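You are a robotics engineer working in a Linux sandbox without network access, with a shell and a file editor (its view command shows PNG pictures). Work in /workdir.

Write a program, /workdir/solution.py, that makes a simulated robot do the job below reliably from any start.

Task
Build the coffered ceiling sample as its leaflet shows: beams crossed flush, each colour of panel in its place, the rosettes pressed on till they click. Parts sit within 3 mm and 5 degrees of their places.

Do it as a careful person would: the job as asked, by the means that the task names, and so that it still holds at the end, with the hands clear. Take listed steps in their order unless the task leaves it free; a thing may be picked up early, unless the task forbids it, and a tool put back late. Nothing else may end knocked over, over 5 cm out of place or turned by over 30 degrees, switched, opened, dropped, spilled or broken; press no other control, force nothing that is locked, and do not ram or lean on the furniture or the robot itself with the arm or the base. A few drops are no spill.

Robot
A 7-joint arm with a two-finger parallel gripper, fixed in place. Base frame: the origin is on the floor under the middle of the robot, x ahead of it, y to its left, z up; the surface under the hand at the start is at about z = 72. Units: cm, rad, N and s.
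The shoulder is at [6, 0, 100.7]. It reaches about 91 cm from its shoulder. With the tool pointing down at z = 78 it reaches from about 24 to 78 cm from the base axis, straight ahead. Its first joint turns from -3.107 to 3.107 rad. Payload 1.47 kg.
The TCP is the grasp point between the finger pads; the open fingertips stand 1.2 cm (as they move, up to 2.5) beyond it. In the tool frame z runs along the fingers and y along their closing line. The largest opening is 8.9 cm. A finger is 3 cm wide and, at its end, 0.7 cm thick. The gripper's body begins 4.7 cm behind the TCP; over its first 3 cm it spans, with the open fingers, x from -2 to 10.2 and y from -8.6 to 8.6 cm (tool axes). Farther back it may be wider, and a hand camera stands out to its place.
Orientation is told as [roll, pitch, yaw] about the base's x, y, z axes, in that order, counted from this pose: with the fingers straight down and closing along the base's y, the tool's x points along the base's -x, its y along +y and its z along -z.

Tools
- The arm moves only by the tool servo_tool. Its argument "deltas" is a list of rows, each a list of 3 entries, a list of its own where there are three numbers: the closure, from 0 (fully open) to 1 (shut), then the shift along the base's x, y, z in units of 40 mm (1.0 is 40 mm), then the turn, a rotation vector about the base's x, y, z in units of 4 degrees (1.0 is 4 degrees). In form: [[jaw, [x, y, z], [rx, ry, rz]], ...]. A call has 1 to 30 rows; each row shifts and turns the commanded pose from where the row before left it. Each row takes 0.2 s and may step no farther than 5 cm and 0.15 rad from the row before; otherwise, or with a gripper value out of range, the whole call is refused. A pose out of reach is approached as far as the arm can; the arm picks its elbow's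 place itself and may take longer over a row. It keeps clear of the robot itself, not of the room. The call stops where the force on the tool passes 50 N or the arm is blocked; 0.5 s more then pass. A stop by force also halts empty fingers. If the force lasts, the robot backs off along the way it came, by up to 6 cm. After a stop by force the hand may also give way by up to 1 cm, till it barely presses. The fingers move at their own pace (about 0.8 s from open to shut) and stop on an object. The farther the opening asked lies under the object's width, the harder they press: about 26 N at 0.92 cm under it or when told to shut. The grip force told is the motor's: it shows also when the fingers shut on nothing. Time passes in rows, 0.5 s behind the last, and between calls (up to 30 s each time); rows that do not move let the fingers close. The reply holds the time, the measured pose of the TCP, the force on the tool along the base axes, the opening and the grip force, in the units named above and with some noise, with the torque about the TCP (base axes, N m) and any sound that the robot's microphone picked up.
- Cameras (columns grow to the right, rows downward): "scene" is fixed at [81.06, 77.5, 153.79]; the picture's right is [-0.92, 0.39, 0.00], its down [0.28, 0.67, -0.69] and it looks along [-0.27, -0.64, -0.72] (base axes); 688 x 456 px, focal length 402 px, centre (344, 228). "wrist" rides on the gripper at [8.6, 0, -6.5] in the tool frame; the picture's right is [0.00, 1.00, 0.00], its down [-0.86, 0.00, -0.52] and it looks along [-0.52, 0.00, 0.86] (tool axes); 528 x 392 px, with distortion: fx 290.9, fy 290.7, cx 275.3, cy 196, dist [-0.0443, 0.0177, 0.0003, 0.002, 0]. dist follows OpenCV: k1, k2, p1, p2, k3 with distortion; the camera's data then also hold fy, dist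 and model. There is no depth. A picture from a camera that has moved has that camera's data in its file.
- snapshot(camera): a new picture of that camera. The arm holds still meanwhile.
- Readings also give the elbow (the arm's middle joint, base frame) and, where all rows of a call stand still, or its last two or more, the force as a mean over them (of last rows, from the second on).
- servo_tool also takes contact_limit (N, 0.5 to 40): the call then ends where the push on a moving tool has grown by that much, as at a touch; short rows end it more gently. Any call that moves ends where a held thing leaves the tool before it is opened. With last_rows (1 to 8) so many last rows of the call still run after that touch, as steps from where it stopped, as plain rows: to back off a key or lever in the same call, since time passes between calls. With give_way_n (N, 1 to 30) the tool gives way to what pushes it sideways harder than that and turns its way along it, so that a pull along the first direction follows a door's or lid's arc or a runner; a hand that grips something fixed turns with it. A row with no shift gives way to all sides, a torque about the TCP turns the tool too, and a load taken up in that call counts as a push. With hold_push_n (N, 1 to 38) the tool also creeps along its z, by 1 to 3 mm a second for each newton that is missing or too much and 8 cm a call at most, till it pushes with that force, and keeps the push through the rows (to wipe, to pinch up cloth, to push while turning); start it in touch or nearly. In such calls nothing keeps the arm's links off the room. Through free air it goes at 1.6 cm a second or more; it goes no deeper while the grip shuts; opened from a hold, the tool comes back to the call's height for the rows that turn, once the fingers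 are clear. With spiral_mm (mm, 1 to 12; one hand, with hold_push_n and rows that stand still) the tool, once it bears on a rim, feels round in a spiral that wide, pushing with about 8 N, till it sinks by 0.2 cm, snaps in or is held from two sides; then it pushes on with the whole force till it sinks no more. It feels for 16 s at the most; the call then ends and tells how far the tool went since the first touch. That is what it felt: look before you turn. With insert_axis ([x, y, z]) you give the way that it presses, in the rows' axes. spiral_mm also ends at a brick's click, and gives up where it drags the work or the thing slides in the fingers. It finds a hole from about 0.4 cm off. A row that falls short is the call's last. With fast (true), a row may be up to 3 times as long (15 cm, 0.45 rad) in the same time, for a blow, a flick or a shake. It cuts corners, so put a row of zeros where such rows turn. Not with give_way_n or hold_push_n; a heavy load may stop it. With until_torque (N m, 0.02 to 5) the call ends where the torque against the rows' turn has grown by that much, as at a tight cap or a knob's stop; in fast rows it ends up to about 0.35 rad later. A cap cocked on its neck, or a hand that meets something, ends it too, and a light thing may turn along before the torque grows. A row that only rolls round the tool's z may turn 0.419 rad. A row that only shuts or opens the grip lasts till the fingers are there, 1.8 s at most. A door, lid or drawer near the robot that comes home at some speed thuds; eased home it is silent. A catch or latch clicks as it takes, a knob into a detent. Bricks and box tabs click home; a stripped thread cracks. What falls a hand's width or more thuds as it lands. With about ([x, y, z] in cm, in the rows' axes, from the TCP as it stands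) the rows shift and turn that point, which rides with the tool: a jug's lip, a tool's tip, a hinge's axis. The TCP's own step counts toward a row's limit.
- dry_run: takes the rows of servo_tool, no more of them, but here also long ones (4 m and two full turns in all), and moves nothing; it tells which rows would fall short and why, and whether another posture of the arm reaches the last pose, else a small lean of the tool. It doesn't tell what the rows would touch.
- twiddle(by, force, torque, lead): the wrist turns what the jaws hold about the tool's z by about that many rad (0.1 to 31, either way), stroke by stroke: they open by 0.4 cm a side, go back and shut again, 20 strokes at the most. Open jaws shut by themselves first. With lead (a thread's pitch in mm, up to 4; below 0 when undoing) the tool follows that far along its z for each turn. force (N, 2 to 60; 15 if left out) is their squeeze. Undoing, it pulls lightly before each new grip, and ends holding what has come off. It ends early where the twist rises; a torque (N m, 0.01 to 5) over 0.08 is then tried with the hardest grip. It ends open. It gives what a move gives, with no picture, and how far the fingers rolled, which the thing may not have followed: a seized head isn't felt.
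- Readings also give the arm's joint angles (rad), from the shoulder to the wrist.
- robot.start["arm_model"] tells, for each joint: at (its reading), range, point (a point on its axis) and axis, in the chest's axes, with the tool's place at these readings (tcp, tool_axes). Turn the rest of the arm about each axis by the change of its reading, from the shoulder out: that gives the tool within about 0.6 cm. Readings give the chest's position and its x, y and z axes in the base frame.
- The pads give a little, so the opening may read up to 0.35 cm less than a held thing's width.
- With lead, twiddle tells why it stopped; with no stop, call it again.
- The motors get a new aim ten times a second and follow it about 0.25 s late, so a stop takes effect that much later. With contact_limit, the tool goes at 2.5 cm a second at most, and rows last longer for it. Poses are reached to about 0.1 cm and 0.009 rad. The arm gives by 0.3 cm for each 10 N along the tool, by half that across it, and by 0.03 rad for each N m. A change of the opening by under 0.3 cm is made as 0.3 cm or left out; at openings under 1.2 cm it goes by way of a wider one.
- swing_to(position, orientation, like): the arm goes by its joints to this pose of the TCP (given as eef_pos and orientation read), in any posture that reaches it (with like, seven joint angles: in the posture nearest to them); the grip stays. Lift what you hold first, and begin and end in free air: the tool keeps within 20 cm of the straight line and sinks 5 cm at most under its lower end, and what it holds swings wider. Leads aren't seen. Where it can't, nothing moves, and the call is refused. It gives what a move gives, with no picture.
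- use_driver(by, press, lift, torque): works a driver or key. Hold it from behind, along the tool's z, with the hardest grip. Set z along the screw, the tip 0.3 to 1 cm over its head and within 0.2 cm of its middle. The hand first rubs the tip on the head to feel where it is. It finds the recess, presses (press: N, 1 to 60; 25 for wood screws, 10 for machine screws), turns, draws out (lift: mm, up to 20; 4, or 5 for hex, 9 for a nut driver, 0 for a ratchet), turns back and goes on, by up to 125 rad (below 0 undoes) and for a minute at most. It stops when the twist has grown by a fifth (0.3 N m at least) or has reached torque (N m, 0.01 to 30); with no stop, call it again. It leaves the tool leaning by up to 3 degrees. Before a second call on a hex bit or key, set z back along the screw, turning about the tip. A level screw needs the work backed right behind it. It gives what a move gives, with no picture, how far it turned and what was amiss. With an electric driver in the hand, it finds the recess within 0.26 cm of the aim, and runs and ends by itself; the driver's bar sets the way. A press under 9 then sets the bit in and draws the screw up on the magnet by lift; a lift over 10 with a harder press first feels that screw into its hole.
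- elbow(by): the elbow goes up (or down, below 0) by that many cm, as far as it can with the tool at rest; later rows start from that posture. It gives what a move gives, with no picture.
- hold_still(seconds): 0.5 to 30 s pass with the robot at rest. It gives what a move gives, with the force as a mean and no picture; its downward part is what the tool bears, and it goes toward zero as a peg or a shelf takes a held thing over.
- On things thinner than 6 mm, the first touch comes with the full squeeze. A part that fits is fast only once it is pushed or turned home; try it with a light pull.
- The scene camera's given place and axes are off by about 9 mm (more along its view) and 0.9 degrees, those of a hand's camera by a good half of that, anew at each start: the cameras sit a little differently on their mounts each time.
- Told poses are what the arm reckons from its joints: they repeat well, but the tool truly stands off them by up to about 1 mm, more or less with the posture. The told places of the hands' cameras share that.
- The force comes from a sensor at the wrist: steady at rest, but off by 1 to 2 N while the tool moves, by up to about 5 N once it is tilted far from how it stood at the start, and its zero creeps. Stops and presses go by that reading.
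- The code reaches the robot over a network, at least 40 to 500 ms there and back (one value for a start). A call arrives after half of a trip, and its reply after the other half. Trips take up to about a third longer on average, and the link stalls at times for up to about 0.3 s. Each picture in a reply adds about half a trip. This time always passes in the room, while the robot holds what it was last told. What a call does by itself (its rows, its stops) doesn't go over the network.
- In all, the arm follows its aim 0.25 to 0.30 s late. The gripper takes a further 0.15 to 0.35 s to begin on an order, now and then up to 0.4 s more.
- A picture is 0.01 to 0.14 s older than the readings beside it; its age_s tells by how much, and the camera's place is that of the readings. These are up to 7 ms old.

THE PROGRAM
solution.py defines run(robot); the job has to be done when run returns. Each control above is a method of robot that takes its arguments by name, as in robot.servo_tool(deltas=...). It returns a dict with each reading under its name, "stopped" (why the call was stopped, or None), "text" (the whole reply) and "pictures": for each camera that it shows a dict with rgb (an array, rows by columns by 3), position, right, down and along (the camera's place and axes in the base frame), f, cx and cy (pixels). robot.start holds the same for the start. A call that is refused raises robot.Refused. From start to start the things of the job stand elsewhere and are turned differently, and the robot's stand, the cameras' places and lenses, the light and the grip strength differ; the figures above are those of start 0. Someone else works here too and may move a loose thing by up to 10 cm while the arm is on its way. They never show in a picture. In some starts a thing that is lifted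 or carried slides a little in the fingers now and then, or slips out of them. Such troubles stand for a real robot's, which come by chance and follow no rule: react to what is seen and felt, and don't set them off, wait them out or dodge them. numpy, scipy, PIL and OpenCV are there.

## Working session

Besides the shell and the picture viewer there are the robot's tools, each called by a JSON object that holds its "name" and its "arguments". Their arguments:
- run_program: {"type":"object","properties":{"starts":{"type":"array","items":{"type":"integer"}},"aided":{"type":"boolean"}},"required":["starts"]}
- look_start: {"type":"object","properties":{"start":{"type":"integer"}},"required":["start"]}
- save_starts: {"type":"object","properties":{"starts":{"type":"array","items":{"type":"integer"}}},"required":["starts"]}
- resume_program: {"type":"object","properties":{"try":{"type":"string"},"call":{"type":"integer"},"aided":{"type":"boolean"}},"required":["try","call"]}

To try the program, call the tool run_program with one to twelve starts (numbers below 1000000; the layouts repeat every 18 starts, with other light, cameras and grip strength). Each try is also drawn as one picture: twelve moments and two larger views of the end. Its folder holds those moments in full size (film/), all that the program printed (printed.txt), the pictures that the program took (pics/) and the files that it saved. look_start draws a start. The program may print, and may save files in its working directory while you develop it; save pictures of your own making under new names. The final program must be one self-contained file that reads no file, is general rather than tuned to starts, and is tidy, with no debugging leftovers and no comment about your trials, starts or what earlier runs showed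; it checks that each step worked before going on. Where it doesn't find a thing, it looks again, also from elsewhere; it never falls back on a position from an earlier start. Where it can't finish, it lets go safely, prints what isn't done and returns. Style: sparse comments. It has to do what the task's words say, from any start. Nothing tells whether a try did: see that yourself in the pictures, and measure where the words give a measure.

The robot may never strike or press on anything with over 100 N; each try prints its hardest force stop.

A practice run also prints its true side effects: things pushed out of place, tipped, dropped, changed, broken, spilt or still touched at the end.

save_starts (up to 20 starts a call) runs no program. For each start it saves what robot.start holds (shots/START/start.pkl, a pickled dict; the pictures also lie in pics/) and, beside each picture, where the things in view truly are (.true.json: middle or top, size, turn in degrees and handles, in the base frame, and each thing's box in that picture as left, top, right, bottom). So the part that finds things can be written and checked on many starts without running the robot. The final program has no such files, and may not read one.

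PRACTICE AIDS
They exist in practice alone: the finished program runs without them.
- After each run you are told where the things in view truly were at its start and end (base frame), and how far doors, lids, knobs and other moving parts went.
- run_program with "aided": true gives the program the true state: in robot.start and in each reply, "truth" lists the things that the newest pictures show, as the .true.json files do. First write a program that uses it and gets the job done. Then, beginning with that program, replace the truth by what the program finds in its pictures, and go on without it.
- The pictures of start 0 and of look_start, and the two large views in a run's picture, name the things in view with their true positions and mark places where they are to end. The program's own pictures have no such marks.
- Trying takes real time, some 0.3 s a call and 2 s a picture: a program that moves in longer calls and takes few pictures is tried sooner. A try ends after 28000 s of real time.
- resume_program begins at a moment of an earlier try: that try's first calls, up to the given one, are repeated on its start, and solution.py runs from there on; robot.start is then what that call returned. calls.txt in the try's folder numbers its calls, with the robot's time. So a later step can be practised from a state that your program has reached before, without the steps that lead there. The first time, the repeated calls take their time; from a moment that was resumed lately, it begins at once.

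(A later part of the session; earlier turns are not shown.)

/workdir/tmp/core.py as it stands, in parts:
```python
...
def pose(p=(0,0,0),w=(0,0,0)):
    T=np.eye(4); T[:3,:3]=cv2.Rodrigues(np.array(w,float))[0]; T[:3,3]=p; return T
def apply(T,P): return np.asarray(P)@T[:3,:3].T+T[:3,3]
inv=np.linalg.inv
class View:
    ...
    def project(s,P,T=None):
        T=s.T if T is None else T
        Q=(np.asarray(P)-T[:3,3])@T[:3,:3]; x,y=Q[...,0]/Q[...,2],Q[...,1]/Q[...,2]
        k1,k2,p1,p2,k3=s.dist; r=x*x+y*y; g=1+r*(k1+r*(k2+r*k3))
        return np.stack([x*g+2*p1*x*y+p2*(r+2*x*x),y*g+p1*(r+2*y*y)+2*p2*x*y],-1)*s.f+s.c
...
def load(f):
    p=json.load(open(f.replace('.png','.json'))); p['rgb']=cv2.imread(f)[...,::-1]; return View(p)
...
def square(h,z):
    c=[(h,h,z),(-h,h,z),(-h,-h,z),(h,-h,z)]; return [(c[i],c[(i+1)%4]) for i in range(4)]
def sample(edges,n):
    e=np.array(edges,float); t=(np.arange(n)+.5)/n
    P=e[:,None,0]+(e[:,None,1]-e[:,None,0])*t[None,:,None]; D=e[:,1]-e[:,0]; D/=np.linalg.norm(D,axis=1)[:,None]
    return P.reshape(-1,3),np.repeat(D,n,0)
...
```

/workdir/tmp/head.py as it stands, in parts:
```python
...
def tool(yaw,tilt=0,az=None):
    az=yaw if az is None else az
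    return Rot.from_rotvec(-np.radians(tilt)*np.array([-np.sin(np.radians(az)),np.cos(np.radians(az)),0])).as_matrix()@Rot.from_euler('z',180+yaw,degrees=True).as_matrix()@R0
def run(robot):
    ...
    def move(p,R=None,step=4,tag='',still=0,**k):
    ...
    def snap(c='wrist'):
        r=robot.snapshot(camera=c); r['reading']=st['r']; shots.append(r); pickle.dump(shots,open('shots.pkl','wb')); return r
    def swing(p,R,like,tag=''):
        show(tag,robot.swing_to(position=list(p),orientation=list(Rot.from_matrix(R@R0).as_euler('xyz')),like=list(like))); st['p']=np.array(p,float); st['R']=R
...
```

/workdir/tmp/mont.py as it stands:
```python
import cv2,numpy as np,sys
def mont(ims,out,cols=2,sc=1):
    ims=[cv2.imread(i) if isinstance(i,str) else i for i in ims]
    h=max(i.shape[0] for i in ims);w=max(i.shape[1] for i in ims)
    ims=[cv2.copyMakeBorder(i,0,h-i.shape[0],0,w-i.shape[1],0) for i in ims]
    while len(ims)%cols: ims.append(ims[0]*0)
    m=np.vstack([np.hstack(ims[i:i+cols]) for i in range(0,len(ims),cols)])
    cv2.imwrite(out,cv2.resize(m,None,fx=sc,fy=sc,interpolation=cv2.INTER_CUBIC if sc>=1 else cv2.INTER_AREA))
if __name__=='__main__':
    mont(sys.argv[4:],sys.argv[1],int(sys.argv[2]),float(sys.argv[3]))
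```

```bash
cd /workdir; head -32 runs/005*/printed.txt | cut -c1-400; ls runs/005*/pics/*.png | xargs -n1 basename | tr '\n' ' '
```

```text
 [57.99, 30.01, 112.04] [0.0, -0.003, 2.061] [-0.2, 0.2, -0.1] 3.0 0.0 ['mean force: [-0.14, 0.07, -0.06]']
 [57.89, 29.93, 111.91] [0.04, -0.061, 2.457] [-0.1, -0.1, 0.1] 3.0 0.1 ['out of reach, approached as far as the arm can: row 4 (row 4: the arm is stretched; short by 0.1 cm and 0.122 rad)']
 [57.9, 19.94, 99.91] [-0.201, 0.04, 1.971] [0.0, 0.3, 0.2] 3.32 0.0 ['mean force: [-0.17, 0.27, 0.11]']
fine 5 [ 0.023 -0.001  0.04 ] [-0.002  0.     0.004]
down [60.02, 25.07, 75.24] [-0.002, 0.0, 3.019] [0.0, -0.2, -0.1] 3.32 0.1 []
grip [60.0, 25.06, 75.22] [-0.002, 0.0, 3.019] [-0.4, -0.4, 0.5] 2.0 20.9 ['mean force: [-0.11, -0.09, 0.03]']
lift [60.02, 25.07, 82.76] [-0.002, 0.0, 3.019] [0.1, -0.1, -0.7] 2.0 20.3 ['mean force: [-0.02, -0.14, -0.58]']
fine 5 [-0.036 -0.091 -0.08 ] [ 0.002 -0.002 -0.   ]
insert [53.5, 5.16, 81.58] [0.002, 0.0, 1.569] [-0.3, -0.1, 0.3] 2.0 20.5 ['stopped in row 3: touch']
spiral [53.95, 5.01, 79.53] [-0.007, 0.049, 1.588] [0.4, 0.1, 0.7] 2.0 21.1 ['mean force: [-0.48, 0.22, 5.95]', 'the tool went since the first touch: [0.44, -0.17, -2.03]', 'stopped in row 4: it sank and bears again, or is held from two sides; the commanded pose is now the measured one']
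open [53.95, 5.0, 79.52] [-0.007, 0.049, 1.59] [0.1, 0.0, -0.1] 3.24 0.0 ['mean force: [0.12, -0.06, 0.05]']
up [53.88, 5.03, 85.58] [-0.007, 0.049, 1.59] [0.1, -0.2, -0.3] 3.24 0.1 []
 [53.92, 5.03, 85.55] [-0.007, 0.049, 1.59] [0.1, -0.2, -0.2] 3.24 0.1 ['mean force: [0.11, -0.11, -0.13]']
fine 3 [ 0.   -0.03 -0.02] [-0.005  0.003 -0.002]
down [59.48, 30.94, 75.21] [-0.003, 0.003, -3.101] [0.1, 0.0, -0.1] 3.24 0.0 []
grip [59.48, 30.94, 75.21] [0.002, -0.002, -3.1] [-0.1, -0.1, 0.0] 2.0 21.4 ['mean force: [-0.03, -0.06, 0.04]']
lift [59.43, 30.93, 82.72] [0.002, -0.002, -3.1] [0.1, 0.1, -1.0] 2.0 20.5 ['mean force: [-0.08, -0.02, -0.51]']
fine 5 [-0.006  0.029  0.01 ] [-0.003 -0.002 -0.002]
insert [62.73, 5.09, 80.96] [0.003, 0.0, 1.569] [-0.2, -0.1, 0.3] 2.0 20.9 ['stopped in row 6: touch']
spiral [63.17, 4.89, 78.75] [-0.014, 0.049, 1.576] [0.3, 0.1, 0.9] 2.0 20.5 ['mean force: [0.13, 0.01, 5.77]', 'the tool went since the first touch: [0.45, -0.2, -2.21]', 'stopped in row 4: it sank and bears again, or is held from two sides; the commanded pose is now the measured one']
open [63.16, 4.89, 78.75] [-0.014, 0.049, 1.576] [0.0, -0.1, 0.2] 3.24 0.0 ['mean force: [-0.05, -0.02, 0.17]']
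up [63.16, 4.88, 84.8] [-0.014, 0.049, 1.576] [0.2, 0.0, 0.0] 3.24 0.0 []
 [63.18, 4.88, 84.78] [-0.014, 0.049, 1.576] [0.1, -0.3, 0.1] 3.24 0.1 ['mean force: [0.11, -0.07, 0.16]']
fine 2 [ 0.01 -0.02  0.  ] [-0.    -0.002 -0.002]
down [57.49, 37.0, 75.23] [0.0, -0.002, 3.098] [0.1, -0.2, 0.2] 3.24 0.0 []
grip [57.5, 36.99, 75.26] [0.0, -0.002, 3.098] [-0.1, -0.4, 0.1] 2.0 20.8 ['mean force: [0.03, -0.24, 0.19]']
lift [57.54, 36.94, 82.71] [0.0, -0.002, 3.098] [-0.2, 0.0, -0.7] 2.0 20.9 ['mean force: [-0.19, -0.2, -0.42]']
 [57.71, 21.84, 82.74] [0.002, 0.005, 3.114] [0.2, -0.2, -0.1] 0.0 15.0 ['stopped in row 5: the held thing left the tool; the commanded pose is now the measured one']
fine 5 [0.014 0.009 0.03 ] [-0.004 -0.002 -0.   ]
insert [58.09, 0.47, 76.85] [0.004, 0.002, 3.141] [0.0, -0.1, 0.0] 0.0 14.9 []
open [58.08, 0.47, 76.88] [0.004, 0.002, 3.141] [0.2, 0.0, 0.0] 3.2 0.2 ['mean force: [0.02, 0.0, 0.12]']
up [58.04, 0.47, 82.91] [0.004, 0.0, -3.142] [-0.1, -0.1, -0.3] 3.2 0.0 []
000_scene.png 000_wrist.png 005_scene.png 007_scene.png 009_scene.png 011_scene.png 016_wrist.png 030_wrist.png 042_wrist.png 046_wrist.png 049_wrist.png 053_wrist.png 063_wrist.png 073_wrist.png 077_wrist.png 080_wrist.png 084_wrist.png 092_wrist.png 102_wrist.png 104_wrist.png 108_wrist.png 111_wrist.png 122_wrist.png 131_wrist.png 135_wrist.png 138_wrist.png 141_wrist.png 146_wrist.png 149_wrist.png 159_wrist.png 161_wrist.png 164_wrist.png 168_wrist.png 169_scene.png 171_wrist.png 173_wrist.png 
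```

```bash
cd /workdir/runs/005*/pics; sed -n 33,44p ../printed.txt | cut -c1-300; python3 ../../../tmp/mont.py /workdir/tmp/a.png 3 1 030_wrist.png 042_wrist.png 049_wrist.png 080_wrist.png 092_wrist.png 102_wrist.png 122_wrist.png 131_wrist.png 171_wrist.png; python3 ../../../tmp/mont.py /workdir/tmp/b.png 2 1 005_scene.png 009_scene.png 011_scene.png 169_scene.png
```

```text
 [58.06, 0.47, 82.89] [0.003, -0.002, 3.141] [0.0, 0.0, 0.1] 3.2 0.0 ['mean force: [-0.01, 0.0, 0.01]']
 [61.84, 53.57, 83.06] [-0.014, 0.299, 3.129] [-0.1, 0.1, 0.5] 3.2 0.1 ['out of reach, approached as far as the arm can: row 15 (row 15: the arm is stretched; short by 3.4 cm and 0.017 rad)', 'the upper arm leant on something, up to 37 N', 'hardest press of base, trunk or arm so far: 37 N']
 [61.8, 53.55, 78.72] [-0.01, 0.295, 3.13] [-0.3, 0.2, 0.2] 3.2 0.0 ['the upper arm leant on something, up to 35 N', 'hardest press of base, trunk or arm so far: 37 N']
 [62.65, 45.18, 78.25] [0.004, 0.332, -3.122] [-0.2, 0.3, 0.7] 3.2 0.0 ['the upper arm leant on something, up to 15 N', 'hardest press of base, trunk or arm so far: 37 N']
 [62.95, 43.47, 78.43] [-0.002, 0.345, -3.117] [-0.2, 0.2, 0.3] 3.2 0.0 ['hardest press of base, trunk or arm so far: 37 N']
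 [62.94, 43.22, 78.36] [0.0, 0.344, -3.117] [-0.2, 0.3, 0.3] 3.2 0.1 ['hardest press of base, trunk or arm so far: 37 N']
 [62.95, 43.08, 78.47] [0.0, 0.344, -3.117] [-0.2, 0.2, 0.3] 3.2 0.1 ['hardest press of base, trunk or arm so far: 37 N']
fine 4 [ 0.013  0.028 -0.033] [ 0.    -0.005 -0.002]
down [62.98, 43.13, 75.37] [-0.005, 0.349, -3.127] [0.0, 0.2, 0.3] 3.2 0.1 ['hardest press of base, trunk or arm so far: 37 N']
grip [62.97, 43.11, 75.42] [-0.005, 0.349, -3.127] [-0.1, 0.3, 0.5] 2.0 21.3 ['mean force: [-0.12, 0.19, 0.46]', 'hardest press of base, trunk or arm so far: 37 N']
lift [63.01, 43.09, 83.0] [-0.005, 0.349, -3.127] [0.0, 0.2, -0.3] 2.0 20.6 ['mean force: [-0.24, 0.11, -0.11]', 'hardest press of base, trunk or arm so far: 37 N']
 [56.37, 20.22, 82.95] [-0.009, 0.295, 3.115] [-0.1, 0.2, -0.4] 2.0 20.6 ['hardest press of base, trunk or arm so far: 37 N']
```

View /workdir/tmp/a.png

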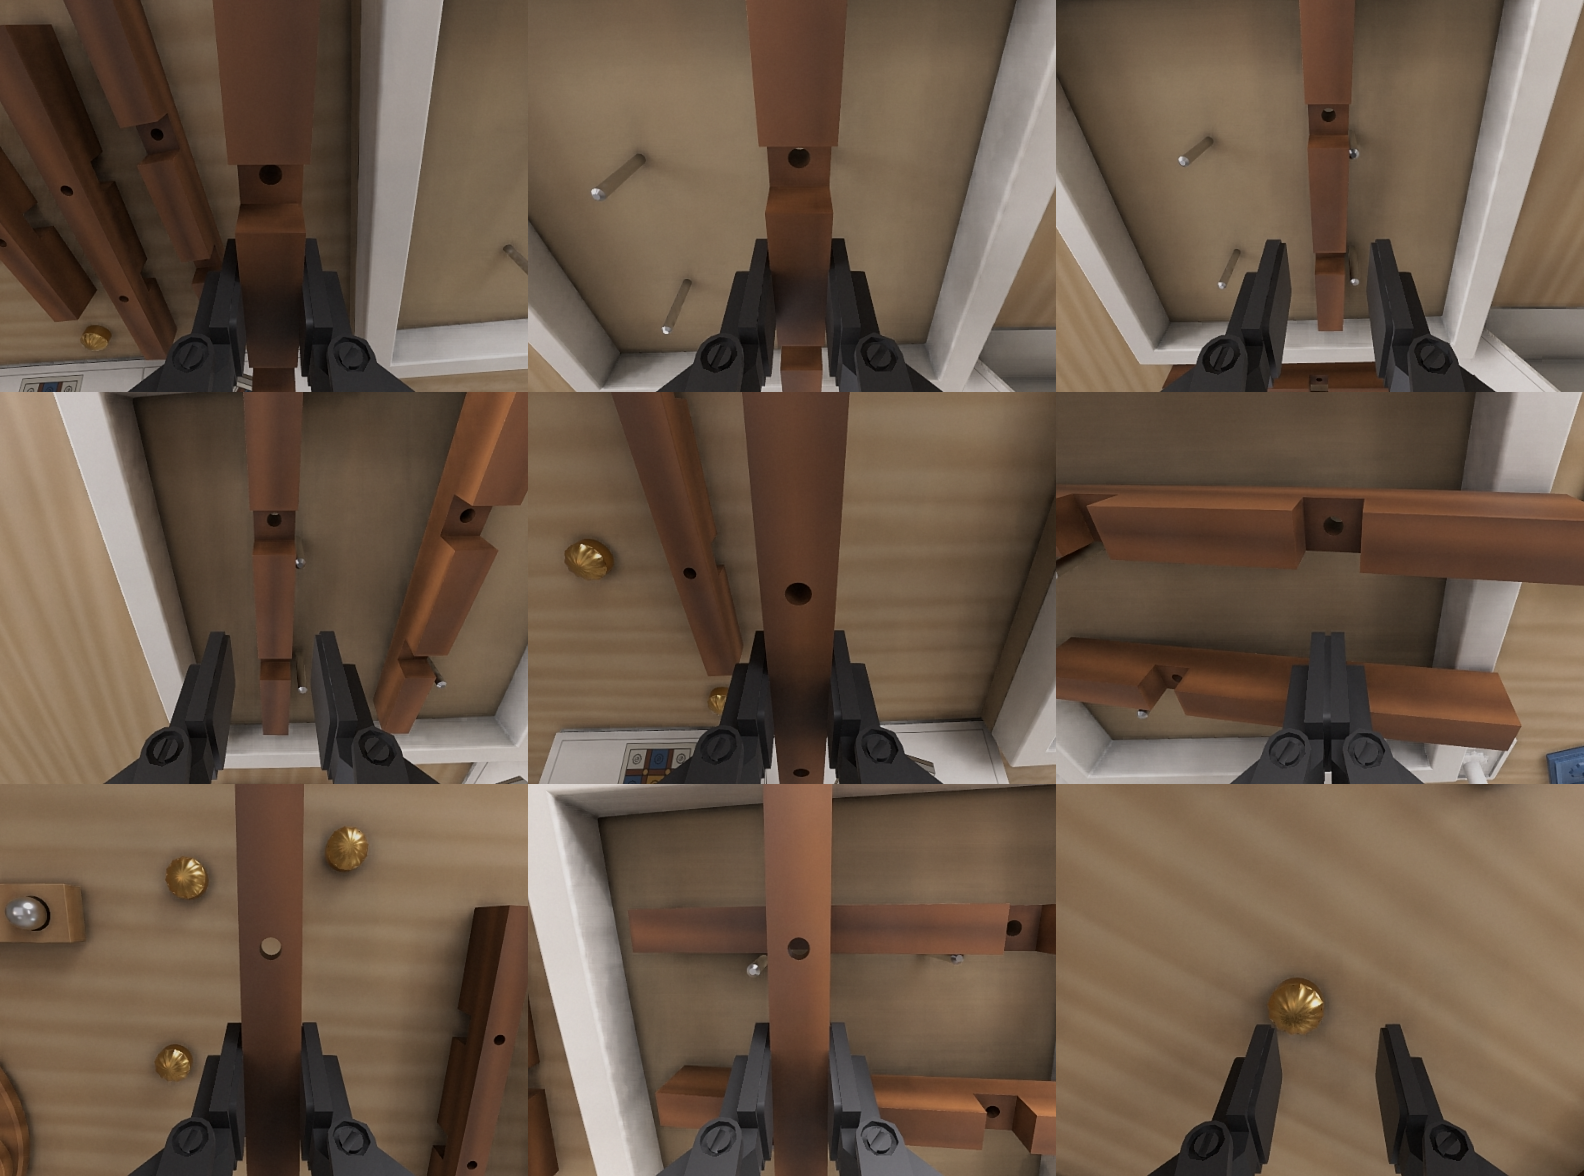

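View /workdir/tmp/b.png

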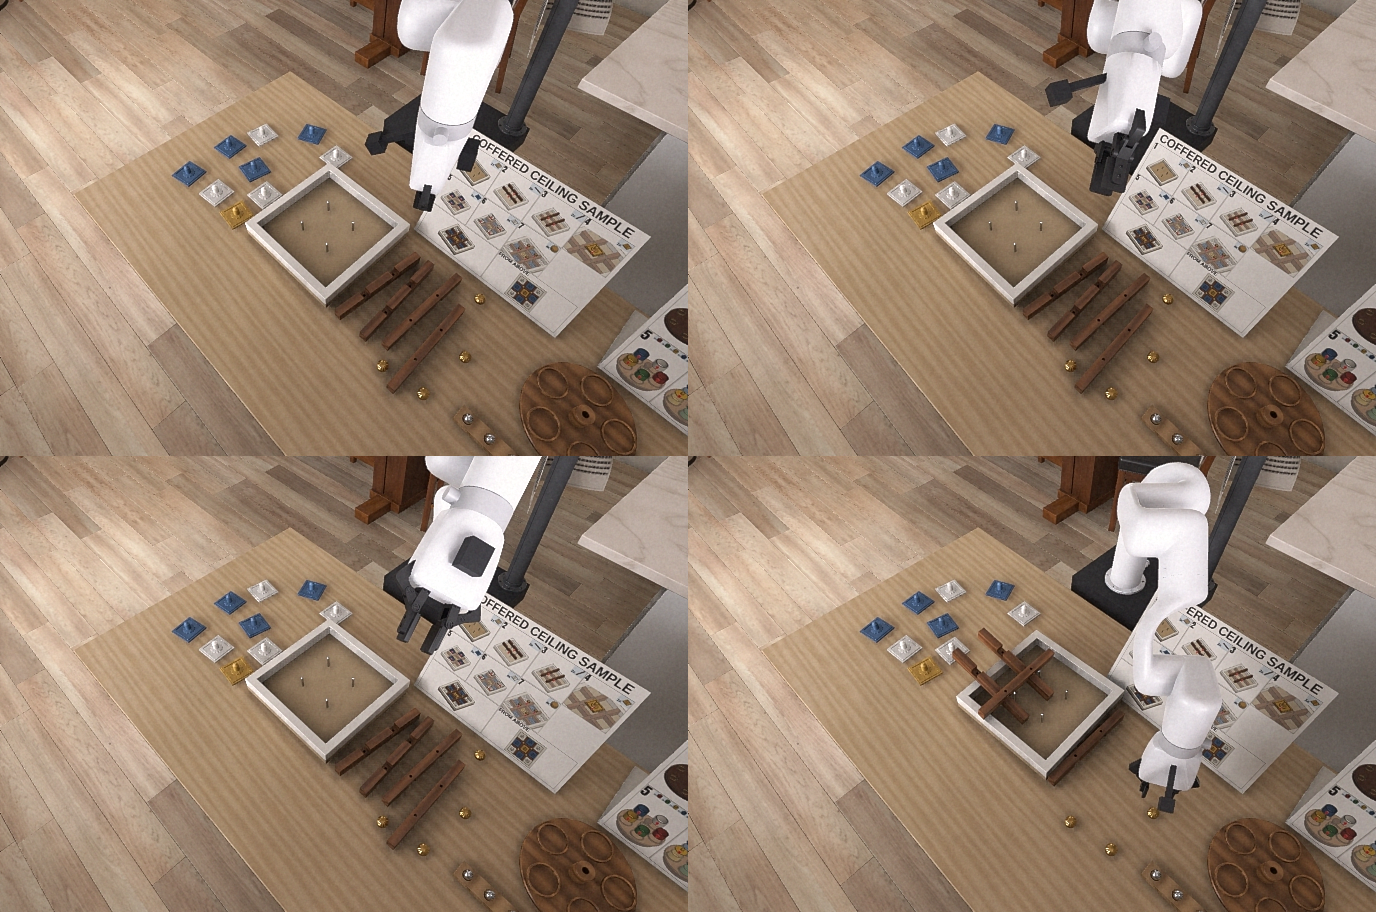

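```bash
cd /workdir/tmp; cat > m4.py <<'E'
from core import *
from mont import mont
import itertools
x=np.load('ba.npy'); M=pose(x[:3],x[3:6])
shots=pickle.load(open('../runs/005_start2/shots.pkl','rb'))
m=pickle.load(open('../shots/2/start.pkl','rb'))['arm_model']
def T_of(r):
    T=np.eye(4);T[:3,:3]=Rot.from_euler('xyz',r['orientation']).as_matrix()@np.diag([-1.,1,-1]);T[:3,3]=r['eef_pos'];return T
Ns=[inv(T_of(s['reading']))@View(s['pictures']['wrist']).told for s in shots if 'wrist' in s['pictures']]
N=np.median(Ns,0); print(N.round(4).tolist(),np.std(Ns,0)[:3,3])
v=load('../runs/005_start2/pics/049_wrist.png'); v.T=N@M
im=cv2.resize(np.clip(v.rgb[...,::-1]*2.5,0,255).astype('u1'),None,fx=4,fy=4,interpolation=cv2.INTER_CUBIC)
def line(im,v,a,b,sc,col,off=0):
    p=((v.project(np.array([a,b]))+off+.5)*sc).astype(int); cv2.line(im,tuple(p[0]),tuple(p[1]),col,1)
for z in (2.5,1.5,.5,-.5,-1.5,-2.5): line(im,v,(1.5,1.62,z),(1.5,3.62,z),4,(0,255,0))
for y in(0,1,2): line(im,v,(1.5,1.62+y,2.5),(1.5,1.62+y,-2.5),4,(0,255,0))
out=[im[900:1568,900:1568]]
def box(im,v,T,lo,hi,off):
    c=apply(T,list(itertools.product(*zip(lo,hi))))
    for i in range(8):
        for b in(1,2,4):
            if not i&b: line(im,v,c[i],c[i|b],3,(0,0,255),off)
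sc=[s for s in shots if 'scene' in s['pictures']]
v=View(sc[0]['pictures']['scene'])
W=np.array([(43.05,-9.9,77),(43.05,20.1,77),(73.05,20.1,77),(73.05,-9.9,77),(25.8,19.6,98.5),(40.5,61.9,72.2),(25.8,61.9,98.5),(71.7,48.7,72.8),(72.5,-38.3,72.8)])
U=np.array([(331,163),(409,223),(327,297),(247,226),(471,129),(557,337),(650,236),(423,393),(189,173)])
r=least_squares(lambda x:np.r_[(v.project(W,v.told@pose(x[:3],x[3:]))-U).ravel(),x[:3],x[3:]*60],np.zeros(6)); print(r.x,r.fun); S=v.told@pose(r.x[:3],r.x[3:])
for s in (sc[0],sc[2],sc[3]):
    v=View(s['pictures']['scene']); v.T=S; T=T_of(s['reading']); im=cv2.resize(v.rgb[...,::-1].copy(),None,fx=3,fy=3,interpolation=cv2.INTER_CUBIC)
    for lo,hi in[((-1.5,1.5,-3),(1.5,2.2,2.5)),((-1.5,-2.2,-3),(1.5,-1.5,2.5)),((-7,-2.2,-13),(-3,2.2,-8)),((7,-2.2,-9.5),(11,2.2,-5.5)),((-3.8,-5.3,-15),(3.8,5.3,-7))]: box(im,v,T,lo,hi,0)
    out.append(im[0:668,1000:1668])
mont(out,'a.png',2)
E
python3 m4.py
```

```text
[[-0.0013, -0.8562, -0.5167, 8.615], [1.0, -0.0009, -0.001, -0.0035], [0.0004, -0.5168, 0.8562, -6.4676], [0.0, 0.0, 0.0, 1.0]] [0.03  0.028 0.028]
[-0.329  0.959  0.119 -0.002 -0.002 -0.005] [-0.507 -0.408  2.24   1.374 -0.74   3.043 -0.96  -2.54  -0.935 -1.621 -1.877 -0.495  0.152  0.311  1.211 -0.211  1.575  0.636 -0.329  0.959  0.119 -0.093
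 -0.104 -0.286]
```

View /workdir/tmp/a.png

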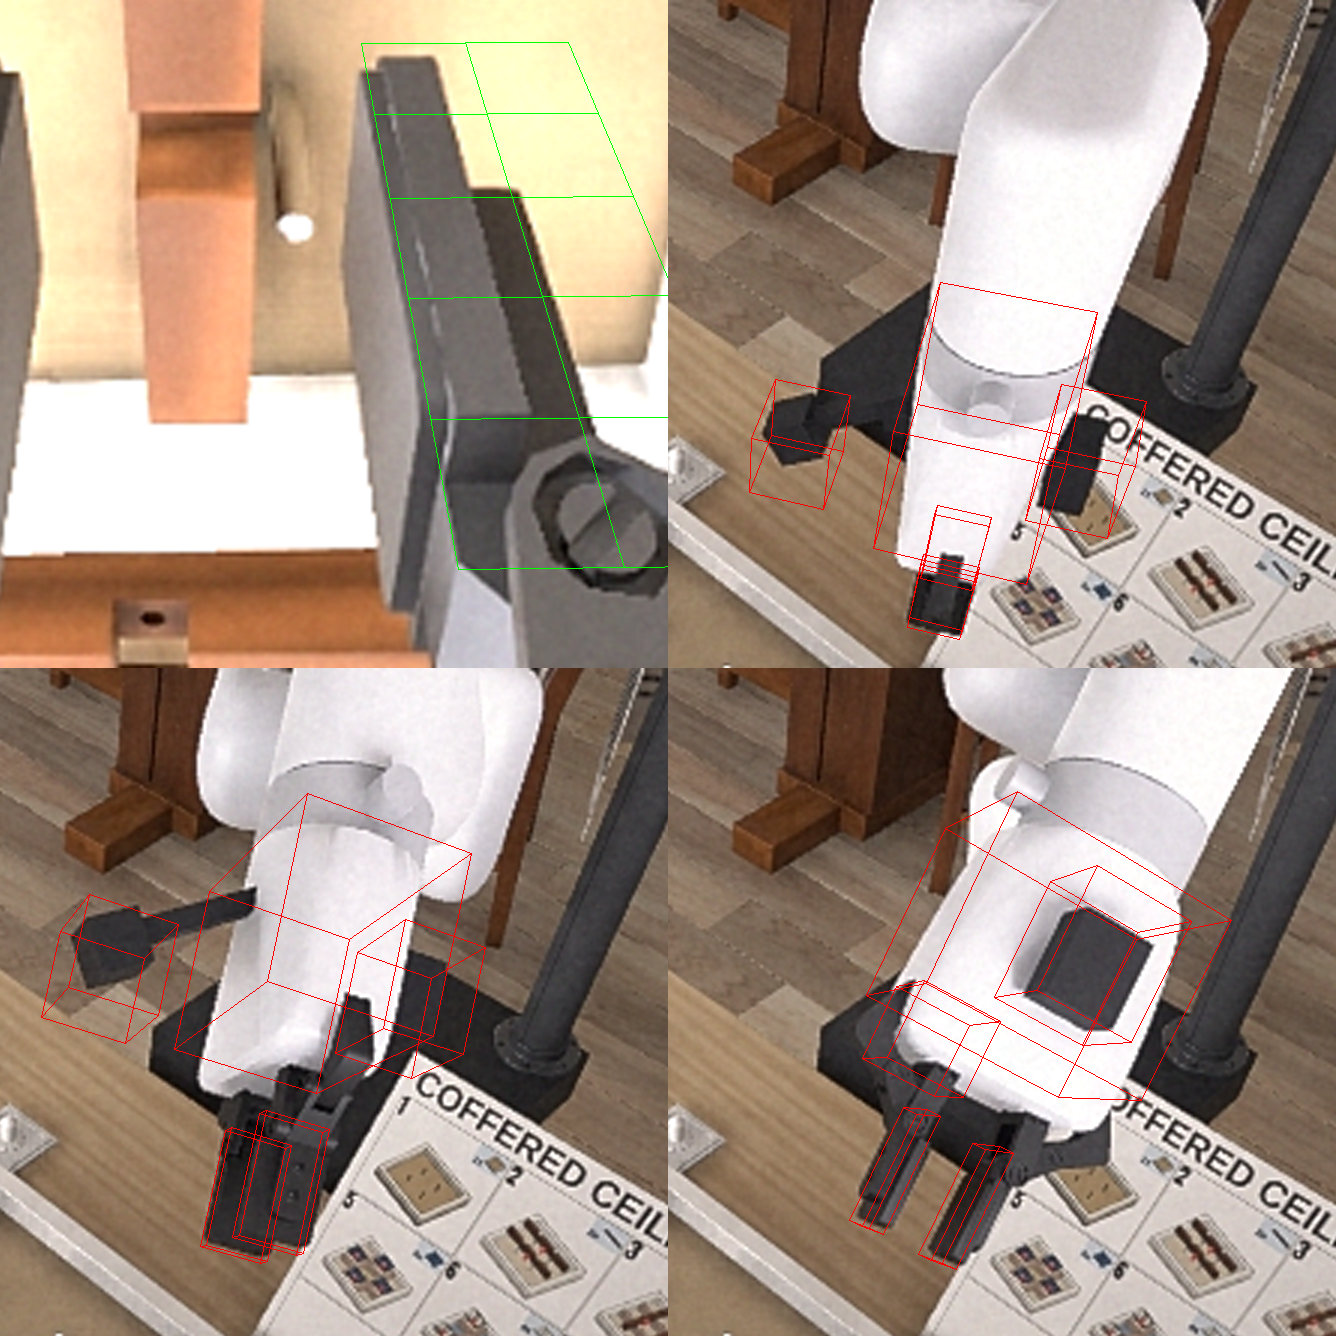

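```bash
cd /workdir/tmp; cat > m5.py <<'E'
from core import *
from mont import mont
shots=pickle.load(open('../runs/005_start2/shots.pkl','rb'))
m=pickle.load(open('../shots/2/start.pkl','rb'))['arm_model']
T=np.eye(4); pts=[];ax=[]
for q,p,a in zip(m['at'],m['point'],m['axis']):
    pts.append(apply(T,p)); ax.append(T[:3,:3]@a); T=T@pose(p)@pose(w=-q*np.array(a))@pose(-np.array(p))
SP=[(1,(6,7.5,2),5.5),(1,(6,6,10),5),(1,(6,1,17),5),(2,(7,0,23),4.8),(2,(11.25,1,29.3),5.2),(3,(11.25,-7,29.3),5),(3,(6,-7,36),4.5),(3,(3.5,-2,44),4.8),(4,(3.5,0,50),4.3),(4,(3.5,4,57),4.3),(4,(3.5,7,63.5),4.5),(5,(3.5,0,63.5),5),(5,(-4.1,0,64),4.5),(5,(-4.1,0,70),4.2)]
def show(v,q):
    Ts=[];T=pose((0,0,100.7))
    for i in range(7): T=T@pose(pts[i])@pose(w=q[i]*ax[i])@pose(-pts[i]); Ts.append(T)
    im=cv2.resize(v.rgb[...,::-1].copy(),None,fx=1.6,fy=1.6)
    for k,c,r in SP:
        P=apply(Ts[k],c); cv2.circle(im,tuple((v.project(P)*1.6).astype(int)),int(1.6*r*v.f[0]/((P-v.T[:3,3])@v.T[:3,2])),(0,0,255),1)
    return im
sc=[s for s in shots if 'scene' in s['pictures']]
v=View(sc[4]['pictures']['scene']); v.T=v.told@pose((-.33,.96,.12),(-.002,-.002,-.005))
out=[show(v,sc[4]['reading']['joint angles'])[:580,560:960]]
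for s,x0 in((16,430),(4,480),(10,20)):
    d=pickle.load(open(f'../shots/{s}/start.pkl','rb')); out.append(show(View(d['pictures']['scene']),d['joint angles'])[:580,x0:x0+440])
mont(out,'a.png',4)
E
python3 m5.py
```

```text
(no output)
```

View /workdir/tmp/a.png

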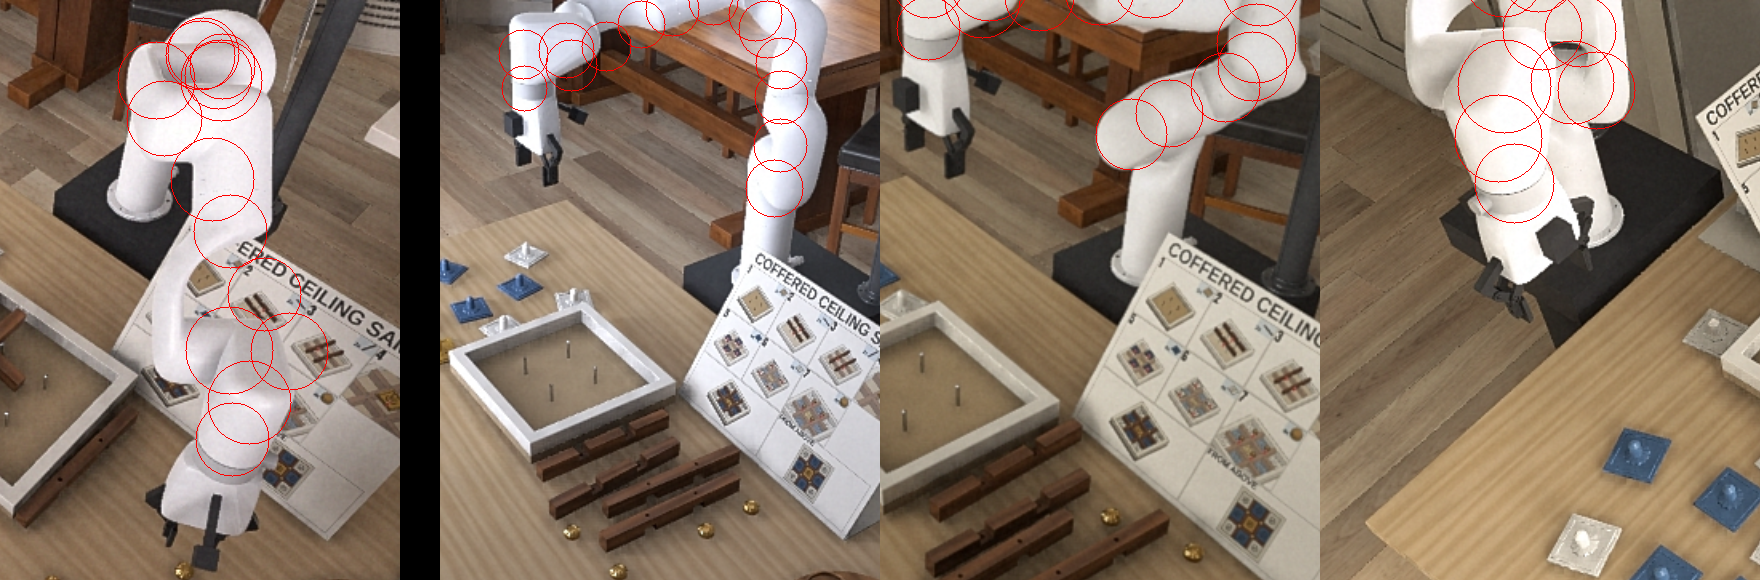

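```bash
cd /workdir; cat tmp/head.py - > solution.py <<'E'
    p=st['p'].copy(); p[2]=max(p[2],108); move(p)
    swing([48,0,110],tool(0),[0,0,0,1.7,0,1.5,0])
    for y in (42,22,2,-18,-38):
        move([54,y,104],tool(y/3,28),still=1); snap()
    move([58,-1,97],tool(-85),still=1); snap()
    move([58,2,88],tool(-45,10),still=1); snap()
    move([60,5,92],tool(0,5),still=1); snap()
    move([58,8,88],tool(45,10),still=1); snap()
    move([58,11,97],tool(85),still=1); snap()
    move([58,-25,82],tool(0,10),still=1); snap()
    move([58,33,82],tool(0,10),still=1); snap()
    move([60,42,84],tool(20,25),still=1); snap()
E
sed -i "s/shots.append(r); pickle.dump(shots,open('shots.pkl','wb'))/pass/" solution.py
```

```text
(no output)
```

{"name": "run_program", "arguments": {"starts": [0,1,4,7,8,11,12,16,17,3,10,15], "aided": true}}

```text
start 0: the program ran to its end; ended at 43 s after 28 calls; force stops 0; side effects: none; picture: runs/006_start0/film.png
truly, at the start (base frame, cm): 
truly, at the end (base frame, cm):

start 1: the program ran to its end; ended at 44 s after 28 calls; force stops 0; side effects: none; picture: runs/006_start1/film.png
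truly, at the start (base frame, cm): 
truly, at the end (base frame, cm):

start 4: the program ran to its end; ended at 36 s after 28 calls; force stops 0; side effects: none; picture: runs/006_start4/film.png
truly, at the start (base frame, cm): 
truly, at the end (base frame, cm):

start 7: the program ran to its end; ended at 39 s after 28 calls; force stops 0; side effects: none; picture: runs/006_start7/film.png
truly, at the start (base frame, cm): 
truly, at the end (base frame, cm):

start 8: the program ran to its end; ended at 42 s after 28 calls; force stops 0; side effects: none; picture: runs/006_start8/film.png
truly, at the start (base frame, cm): 
truly, at the end (base frame, cm):

start 11: the program ran to its end; ended at 39 s after 28 calls; force stops 0; side effects: none; picture: runs/006_start11/film.png
truly, at the start (base frame, cm): 
truly, at the end (base frame, cm):

start 12: the program ran to its end; ended at 44 s after 28 calls; force stops 0; side effects: none; picture: runs/006_start12/film.png
truly, at the start (base frame, cm): 
truly, at the end (base frame, cm):

start 16: the program ran to its end; ended at 39 s after 28 calls; force stops 0; side effects: none; picture: runs/006_start16/film.png
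truly, at the start (base frame, cm): 
truly, at the end (base frame, cm):

start 17: the program ran to its end; ended at 36 s after 28 calls; force stops 0; side effects: none; picture: runs/006_start17/film.png
truly, at the start (base frame, cm): 
truly, at the end (base frame, cm):

start 3: the program ran to its end; ended at 46 s after 28 calls; force stops 0; side effects: none; picture: runs/006_start3/film.png
truly, at the start (base frame, cm): ceiling beam middle [58.3, 24.2, 73.5], turned 176.0 degrees; ceiling beam middle [61.9, 31.3, 73.5], turned -178.0 degrees; ceiling beam middle [60.4, 36.5, 73.5], turned -177.0 degrees; ceiling beam middle [65.4, 41.9, 73.5], turned 179.0 degrees; coffer panel middle [74.3, -15.9, 73.8], turned 86.0 degrees; coffer panel middle [67.8, -26.1, 73.8], turned 78.0 degrees; coffer panel middle [66.9, -38.4, 73.8], turned 86.0 degrees; coffer panel middle [61.9, -16.3, 73.8], turned 85.0 degrees; coffer panel middle [57.9, -25.3, 73.8], turned 91.0 degrees; coffer panel middle [58.0, -38.7, 73.8], turned 90.0 degrees; coffer panel middle [44.6, -17.0, 73.8], turned 91.0 degrees; coffer panel middle [45.1, -26.6, 73.8], turned 91.0 degrees; coffer panel middle [39.3, -38.3, 73.8], turned 111.0 degrees; rosette middle [74.7, 47.7, 72.8], turned 84.0 degrees; rosette middle [68.4, 47.2, 72.8], turned 96.0 degrees; rosette middle [55.2, 51.0, 72.8], turned 83.0 degrees
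truly, at the end (base frame, cm): ceiling beam middle [58.3, 24.2, 73.5], turned 176.0 degrees; ceiling beam middle [61.9, 31.3, 73.5], turned -178.0 degrees; ceiling beam middle [60.4, 36.5, 73.5], turned -177.0 degrees; ceiling beam middle [65.4, 41.9, 73.5], turned 179.0 degrees; coffer panel middle [74.3, -15.9, 73.8], turned 86.0 degrees; coffer panel middle [67.8, -26.1, 73.8], turned 78.0 degrees; coffer panel middle [66.9, -38.4, 73.8], turned 86.0 degrees; coffer panel middle [61.9, -16.3, 73.8], turned 85.0 degrees; coffer panel middle [57.9, -25.3, 73.8], turned 91.0 degrees; coffer panel middle [58.0, -38.7, 73.8], turned 90.0 degrees; coffer panel middle [44.6, -17.0, 73.8], turned 91.0 degrees; coffer panel middle [45.1, -26.6, 73.8], turned 91.0 degrees; coffer panel middle [39.3, -38.3, 73.8], turned 111.0 degrees; rosette middle [74.7, 47.7, 72.8], turned 84.0 degrees; rosette middle [68.4, 47.2, 72.8], turned 96.0 degrees; rosette middle [55.2, 51.0, 72.8], turned 83.0 degrees

start 10: the program ran to its end; ended at 37 s after 28 calls; force stops 0; side effects: none; picture: runs/006_start10/film.png
truly, at the start (base frame, cm): ceiling beam middle [66.3, 26.1, 73.5], turned 178.0 degrees; ceiling beam middle [56.8, 31.7, 73.5], turned -180.0 degrees; ceiling beam middle [58.0, 35.6, 73.5], turned -180.0 degrees; ceiling beam middle [57.7, 41.7, 73.5], turned -177.0 degrees; coffer panel middle [75.7, -16.0, 73.8], turned 102.0 degrees; coffer panel middle [67.2, -26.3, 73.8], turned 97.0 degrees; coffer panel middle [67.8, -36.5, 73.8], turned 84.0 degrees; coffer panel middle [59.8, -15.9, 73.8], turned 83.0 degrees; coffer panel middle [56.7, -24.9, 73.8], turned 89.0 degrees; coffer panel middle [57.2, -38.7, 73.8], turned 91.0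 degrees; coffer panel middle [37.1, -4.7, 73.8], turned 95.0 degrees; coffer panel middle [42.0, -27.0, 73.8], turned 109.0 degrees; coffer panel middle [45.7, -40.8, 73.8], turned 107.0 degrees; rosette middle [68.4, 46.6, 72.8], turned 98.0 degrees; rosette middle [74.5, 39.5, 72.8], turned 78.0 degrees; rosette middle [62.2, 51.0, 72.8], turned 115.0 degrees
truly, at the end (base frame, cm): ceiling beam middle [66.3, 26.1, 73.5], turned 178.0 degrees; ceiling beam middle [56.8, 31.7, 73.5], turned -180.0 degrees; ceiling beam middle [58.0, 35.6, 73.5], turned -180.0 degrees; ceiling beam middle [57.7, 41.7, 73.5], turned -177.0 degrees; coffer panel middle [75.7, -16.0, 73.8], turned 102.0 degrees; coffer panel middle [67.2, -26.3, 73.8], turned 97.0 degrees; coffer panel middle [67.8, -36.5, 73.8], turned 84.0 degrees; coffer panel middle [59.8, -15.9, 73.8], turned 83.0 degrees; coffer panel middle [56.7, -24.9, 73.8], turned 89.0 degrees; coffer panel middle [57.2, -38.7, 73.8], turned 91.0 degrees; coffer panel middle [37.1, -4.7, 73.8], turned 95.0 degrees; coffer panel middle [42.0, -27.0, 73.8], turned 109.0 degrees; coffer panel middle [45.7, -40.8, 73.8], turned 107.0 degrees; rosette middle [68.4, 46.6, 72.8], turned 98.0 degrees; rosette middle [74.5, 39.5, 72.8], turned 78.0 degrees; rosette middle [62.2, 51.0, 72.8], turned 115.0 degrees

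start 15: the program ran to its end; ended at 45 s after 28 calls; force stops 0; side effects: none; picture: runs/006_start15/film.png
truly, at the start (base frame, cm): ceiling beam middle [58.4, 24.4, 73.5], turned 179.0 degrees; ceiling beam middle [57.1, 29.3, 73.5], turned -180.0 degrees; ceiling beam middle [60.3, 36.2, 73.5], turned -176.0 degrees; ceiling beam middle [58.0, 40.9, 73.5], turned -180.0 degrees; coffer panel middle [68.8, -15.5, 73.8], turned 87.0 degrees; coffer panel middle [80.1, -20.7, 73.8], turned 116.0 degrees; coffer panel middle [77.8, -37.3, 73.8], turned 85.0 degrees; coffer panel middle [58.9, -15.1, 73.8], turned 90.0 degrees; coffer panel middle [58.0, -25.1, 73.8], turned 90.0 degrees; coffer panel middle [61.7, -34.9, 73.8], turned 104.0 degrees; coffer panel middle [35.6, -10.4, 73.8], turned 109.0 degrees; coffer panel middle [46.1, -26.0, 73.8], turned 108.0 degrees; coffer panel middle [47.6, -39.0, 73.8], turned 81.0 degrees; rosette middle [68.3, 45.9, 72.8], turned 58.0 degrees; rosette middle [63.5, 46.3, 72.8], turned 86.0 degrees; rosette middle [58.4, 46.0, 72.8], turned 65.0 degrees
truly, at the end (base frame, cm): ceiling beam middle [58.4, 24.4, 73.5], turned 179.0 degrees; ceiling beam middle [57.1, 29.3, 73.5], turned -180.0 degrees; ceiling beam middle [60.3, 36.2, 73.5], turned -176.0 degrees; ceiling beam middle [58.0, 40.9, 73.5], turned -180.0 degrees; coffer panel middle [68.8, -15.5, 73.8], turned 87.0 degrees; coffer panel middle [80.1, -20.7, 73.8], turned 116.0 degrees; coffer panel middle [77.8, -37.3, 73.8], turned 85.0 degrees; coffer panel middle [58.9, -15.1, 73.8], turned 90.0 degrees; coffer panel middle [58.0, -25.1, 73.8], turned 90.0 degrees; coffer panel middle [61.7, -34.9, 73.8], turned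 104.0 degrees; coffer panel middle [35.6, -10.4, 73.8], turned 109.0 degrees; coffer panel middle [46.1, -26.0, 73.8], turned 108.0 degrees; coffer panel middle [47.6, -39.0, 73.8], turned 81.0 degrees; rosette middle [68.3, 45.9, 72.8], turned 58.0 degrees; rosette middle [63.5, 46.3, 72.8], turned 86.0 degrees; rosette middle [58.4, 46.0, 72.8], turned 65.0 degrees
```

```bash
cd /workdir/tmp; cat > c1.py <<'E'
from core import *
from mont import mont
out=[];out2=[]
for s in [0,1,3,4,7,8,10,11,12,15,16,17]:
    fs=sorted(glob.glob(f'../runs/006_start{s}/pics/*wrist.png'))[1:]
    vs=[load(f) for f in fs]
    v=vs[2]; P,_=sample(square(13.9,77),20); uv=v.project(P+[58,5,0]).astype(int); uv=uv[uv[:,1]<250]; W=np.median(v.img[uv[:,1],uv[:,0]],0)
    H=np.zeros((260,260)); 
    for v in vs[:5]+vs[-3:]:
        L=np.log((v.img[:255]+2)/(W+2)); a=L[...,0]-L[...,1]; b=L[...,2]-L[...,1]
        H+=np.histogram2d(b.ravel(),a.ravel(),260,[[-1.9,.7],[-1.3,1.3]])[0]
    v=vs[3]; L=np.log((v.img[:255]+2)/(W+2)); t=np.median(L.reshape(-1,3)-L.reshape(-1,3)[:,1:2],0)
    print(s,W,t[[0,2]],np.median(L[...,1]).round(2))
    im=cv2.applyColorMap((np.log1p(H)*28).clip(0,255).astype('u1'),cv2.COLORMAP_INFERNO); im[::50][:0]=0
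    im[40::50,::3]=200; im[::3,30::50]=200
    out.append(im); out2.append(vs[1].rgb[...,::-1])
mont(out,'a.png',6); mont(out2,'b.png',4,.7)
E
python3 c1.py
```

```text
0 [228.002 238.712 236.121] [ 0.122 -0.202] -0.38
1 [203.816 196.688 189.349] [ 0.125 -0.195] -0.26
3 [249.577 217.552 186.608] [ 0.123 -0.205] -0.24
4 [205.941 206.23  197.085] [ 0.111 -0.2  ] -0.32
7 [245.098 240.577 228.227] [ 0.114 -0.19 ] -0.17
8 [189.034 176.043 157.355] [ 0.116 -0.215] -0.21
10 [208.026 197.343 176.007] [ 0.121 -0.208] -0.27
11 [216.792 208.279 190.187] [ 0.123 -0.198] -0.27
12 [189.981 183.736 173.505] [ 0.114 -0.185] -0.23
15 [253.682 236.816 207.996] [ 0.129 -0.209] -0.34
16 [224.435 215.379 210.443] [ 0.118 -0.193] -0.38
17 [211.559 200.591 183.978] [ 0.116 -0.197] -0.29
```

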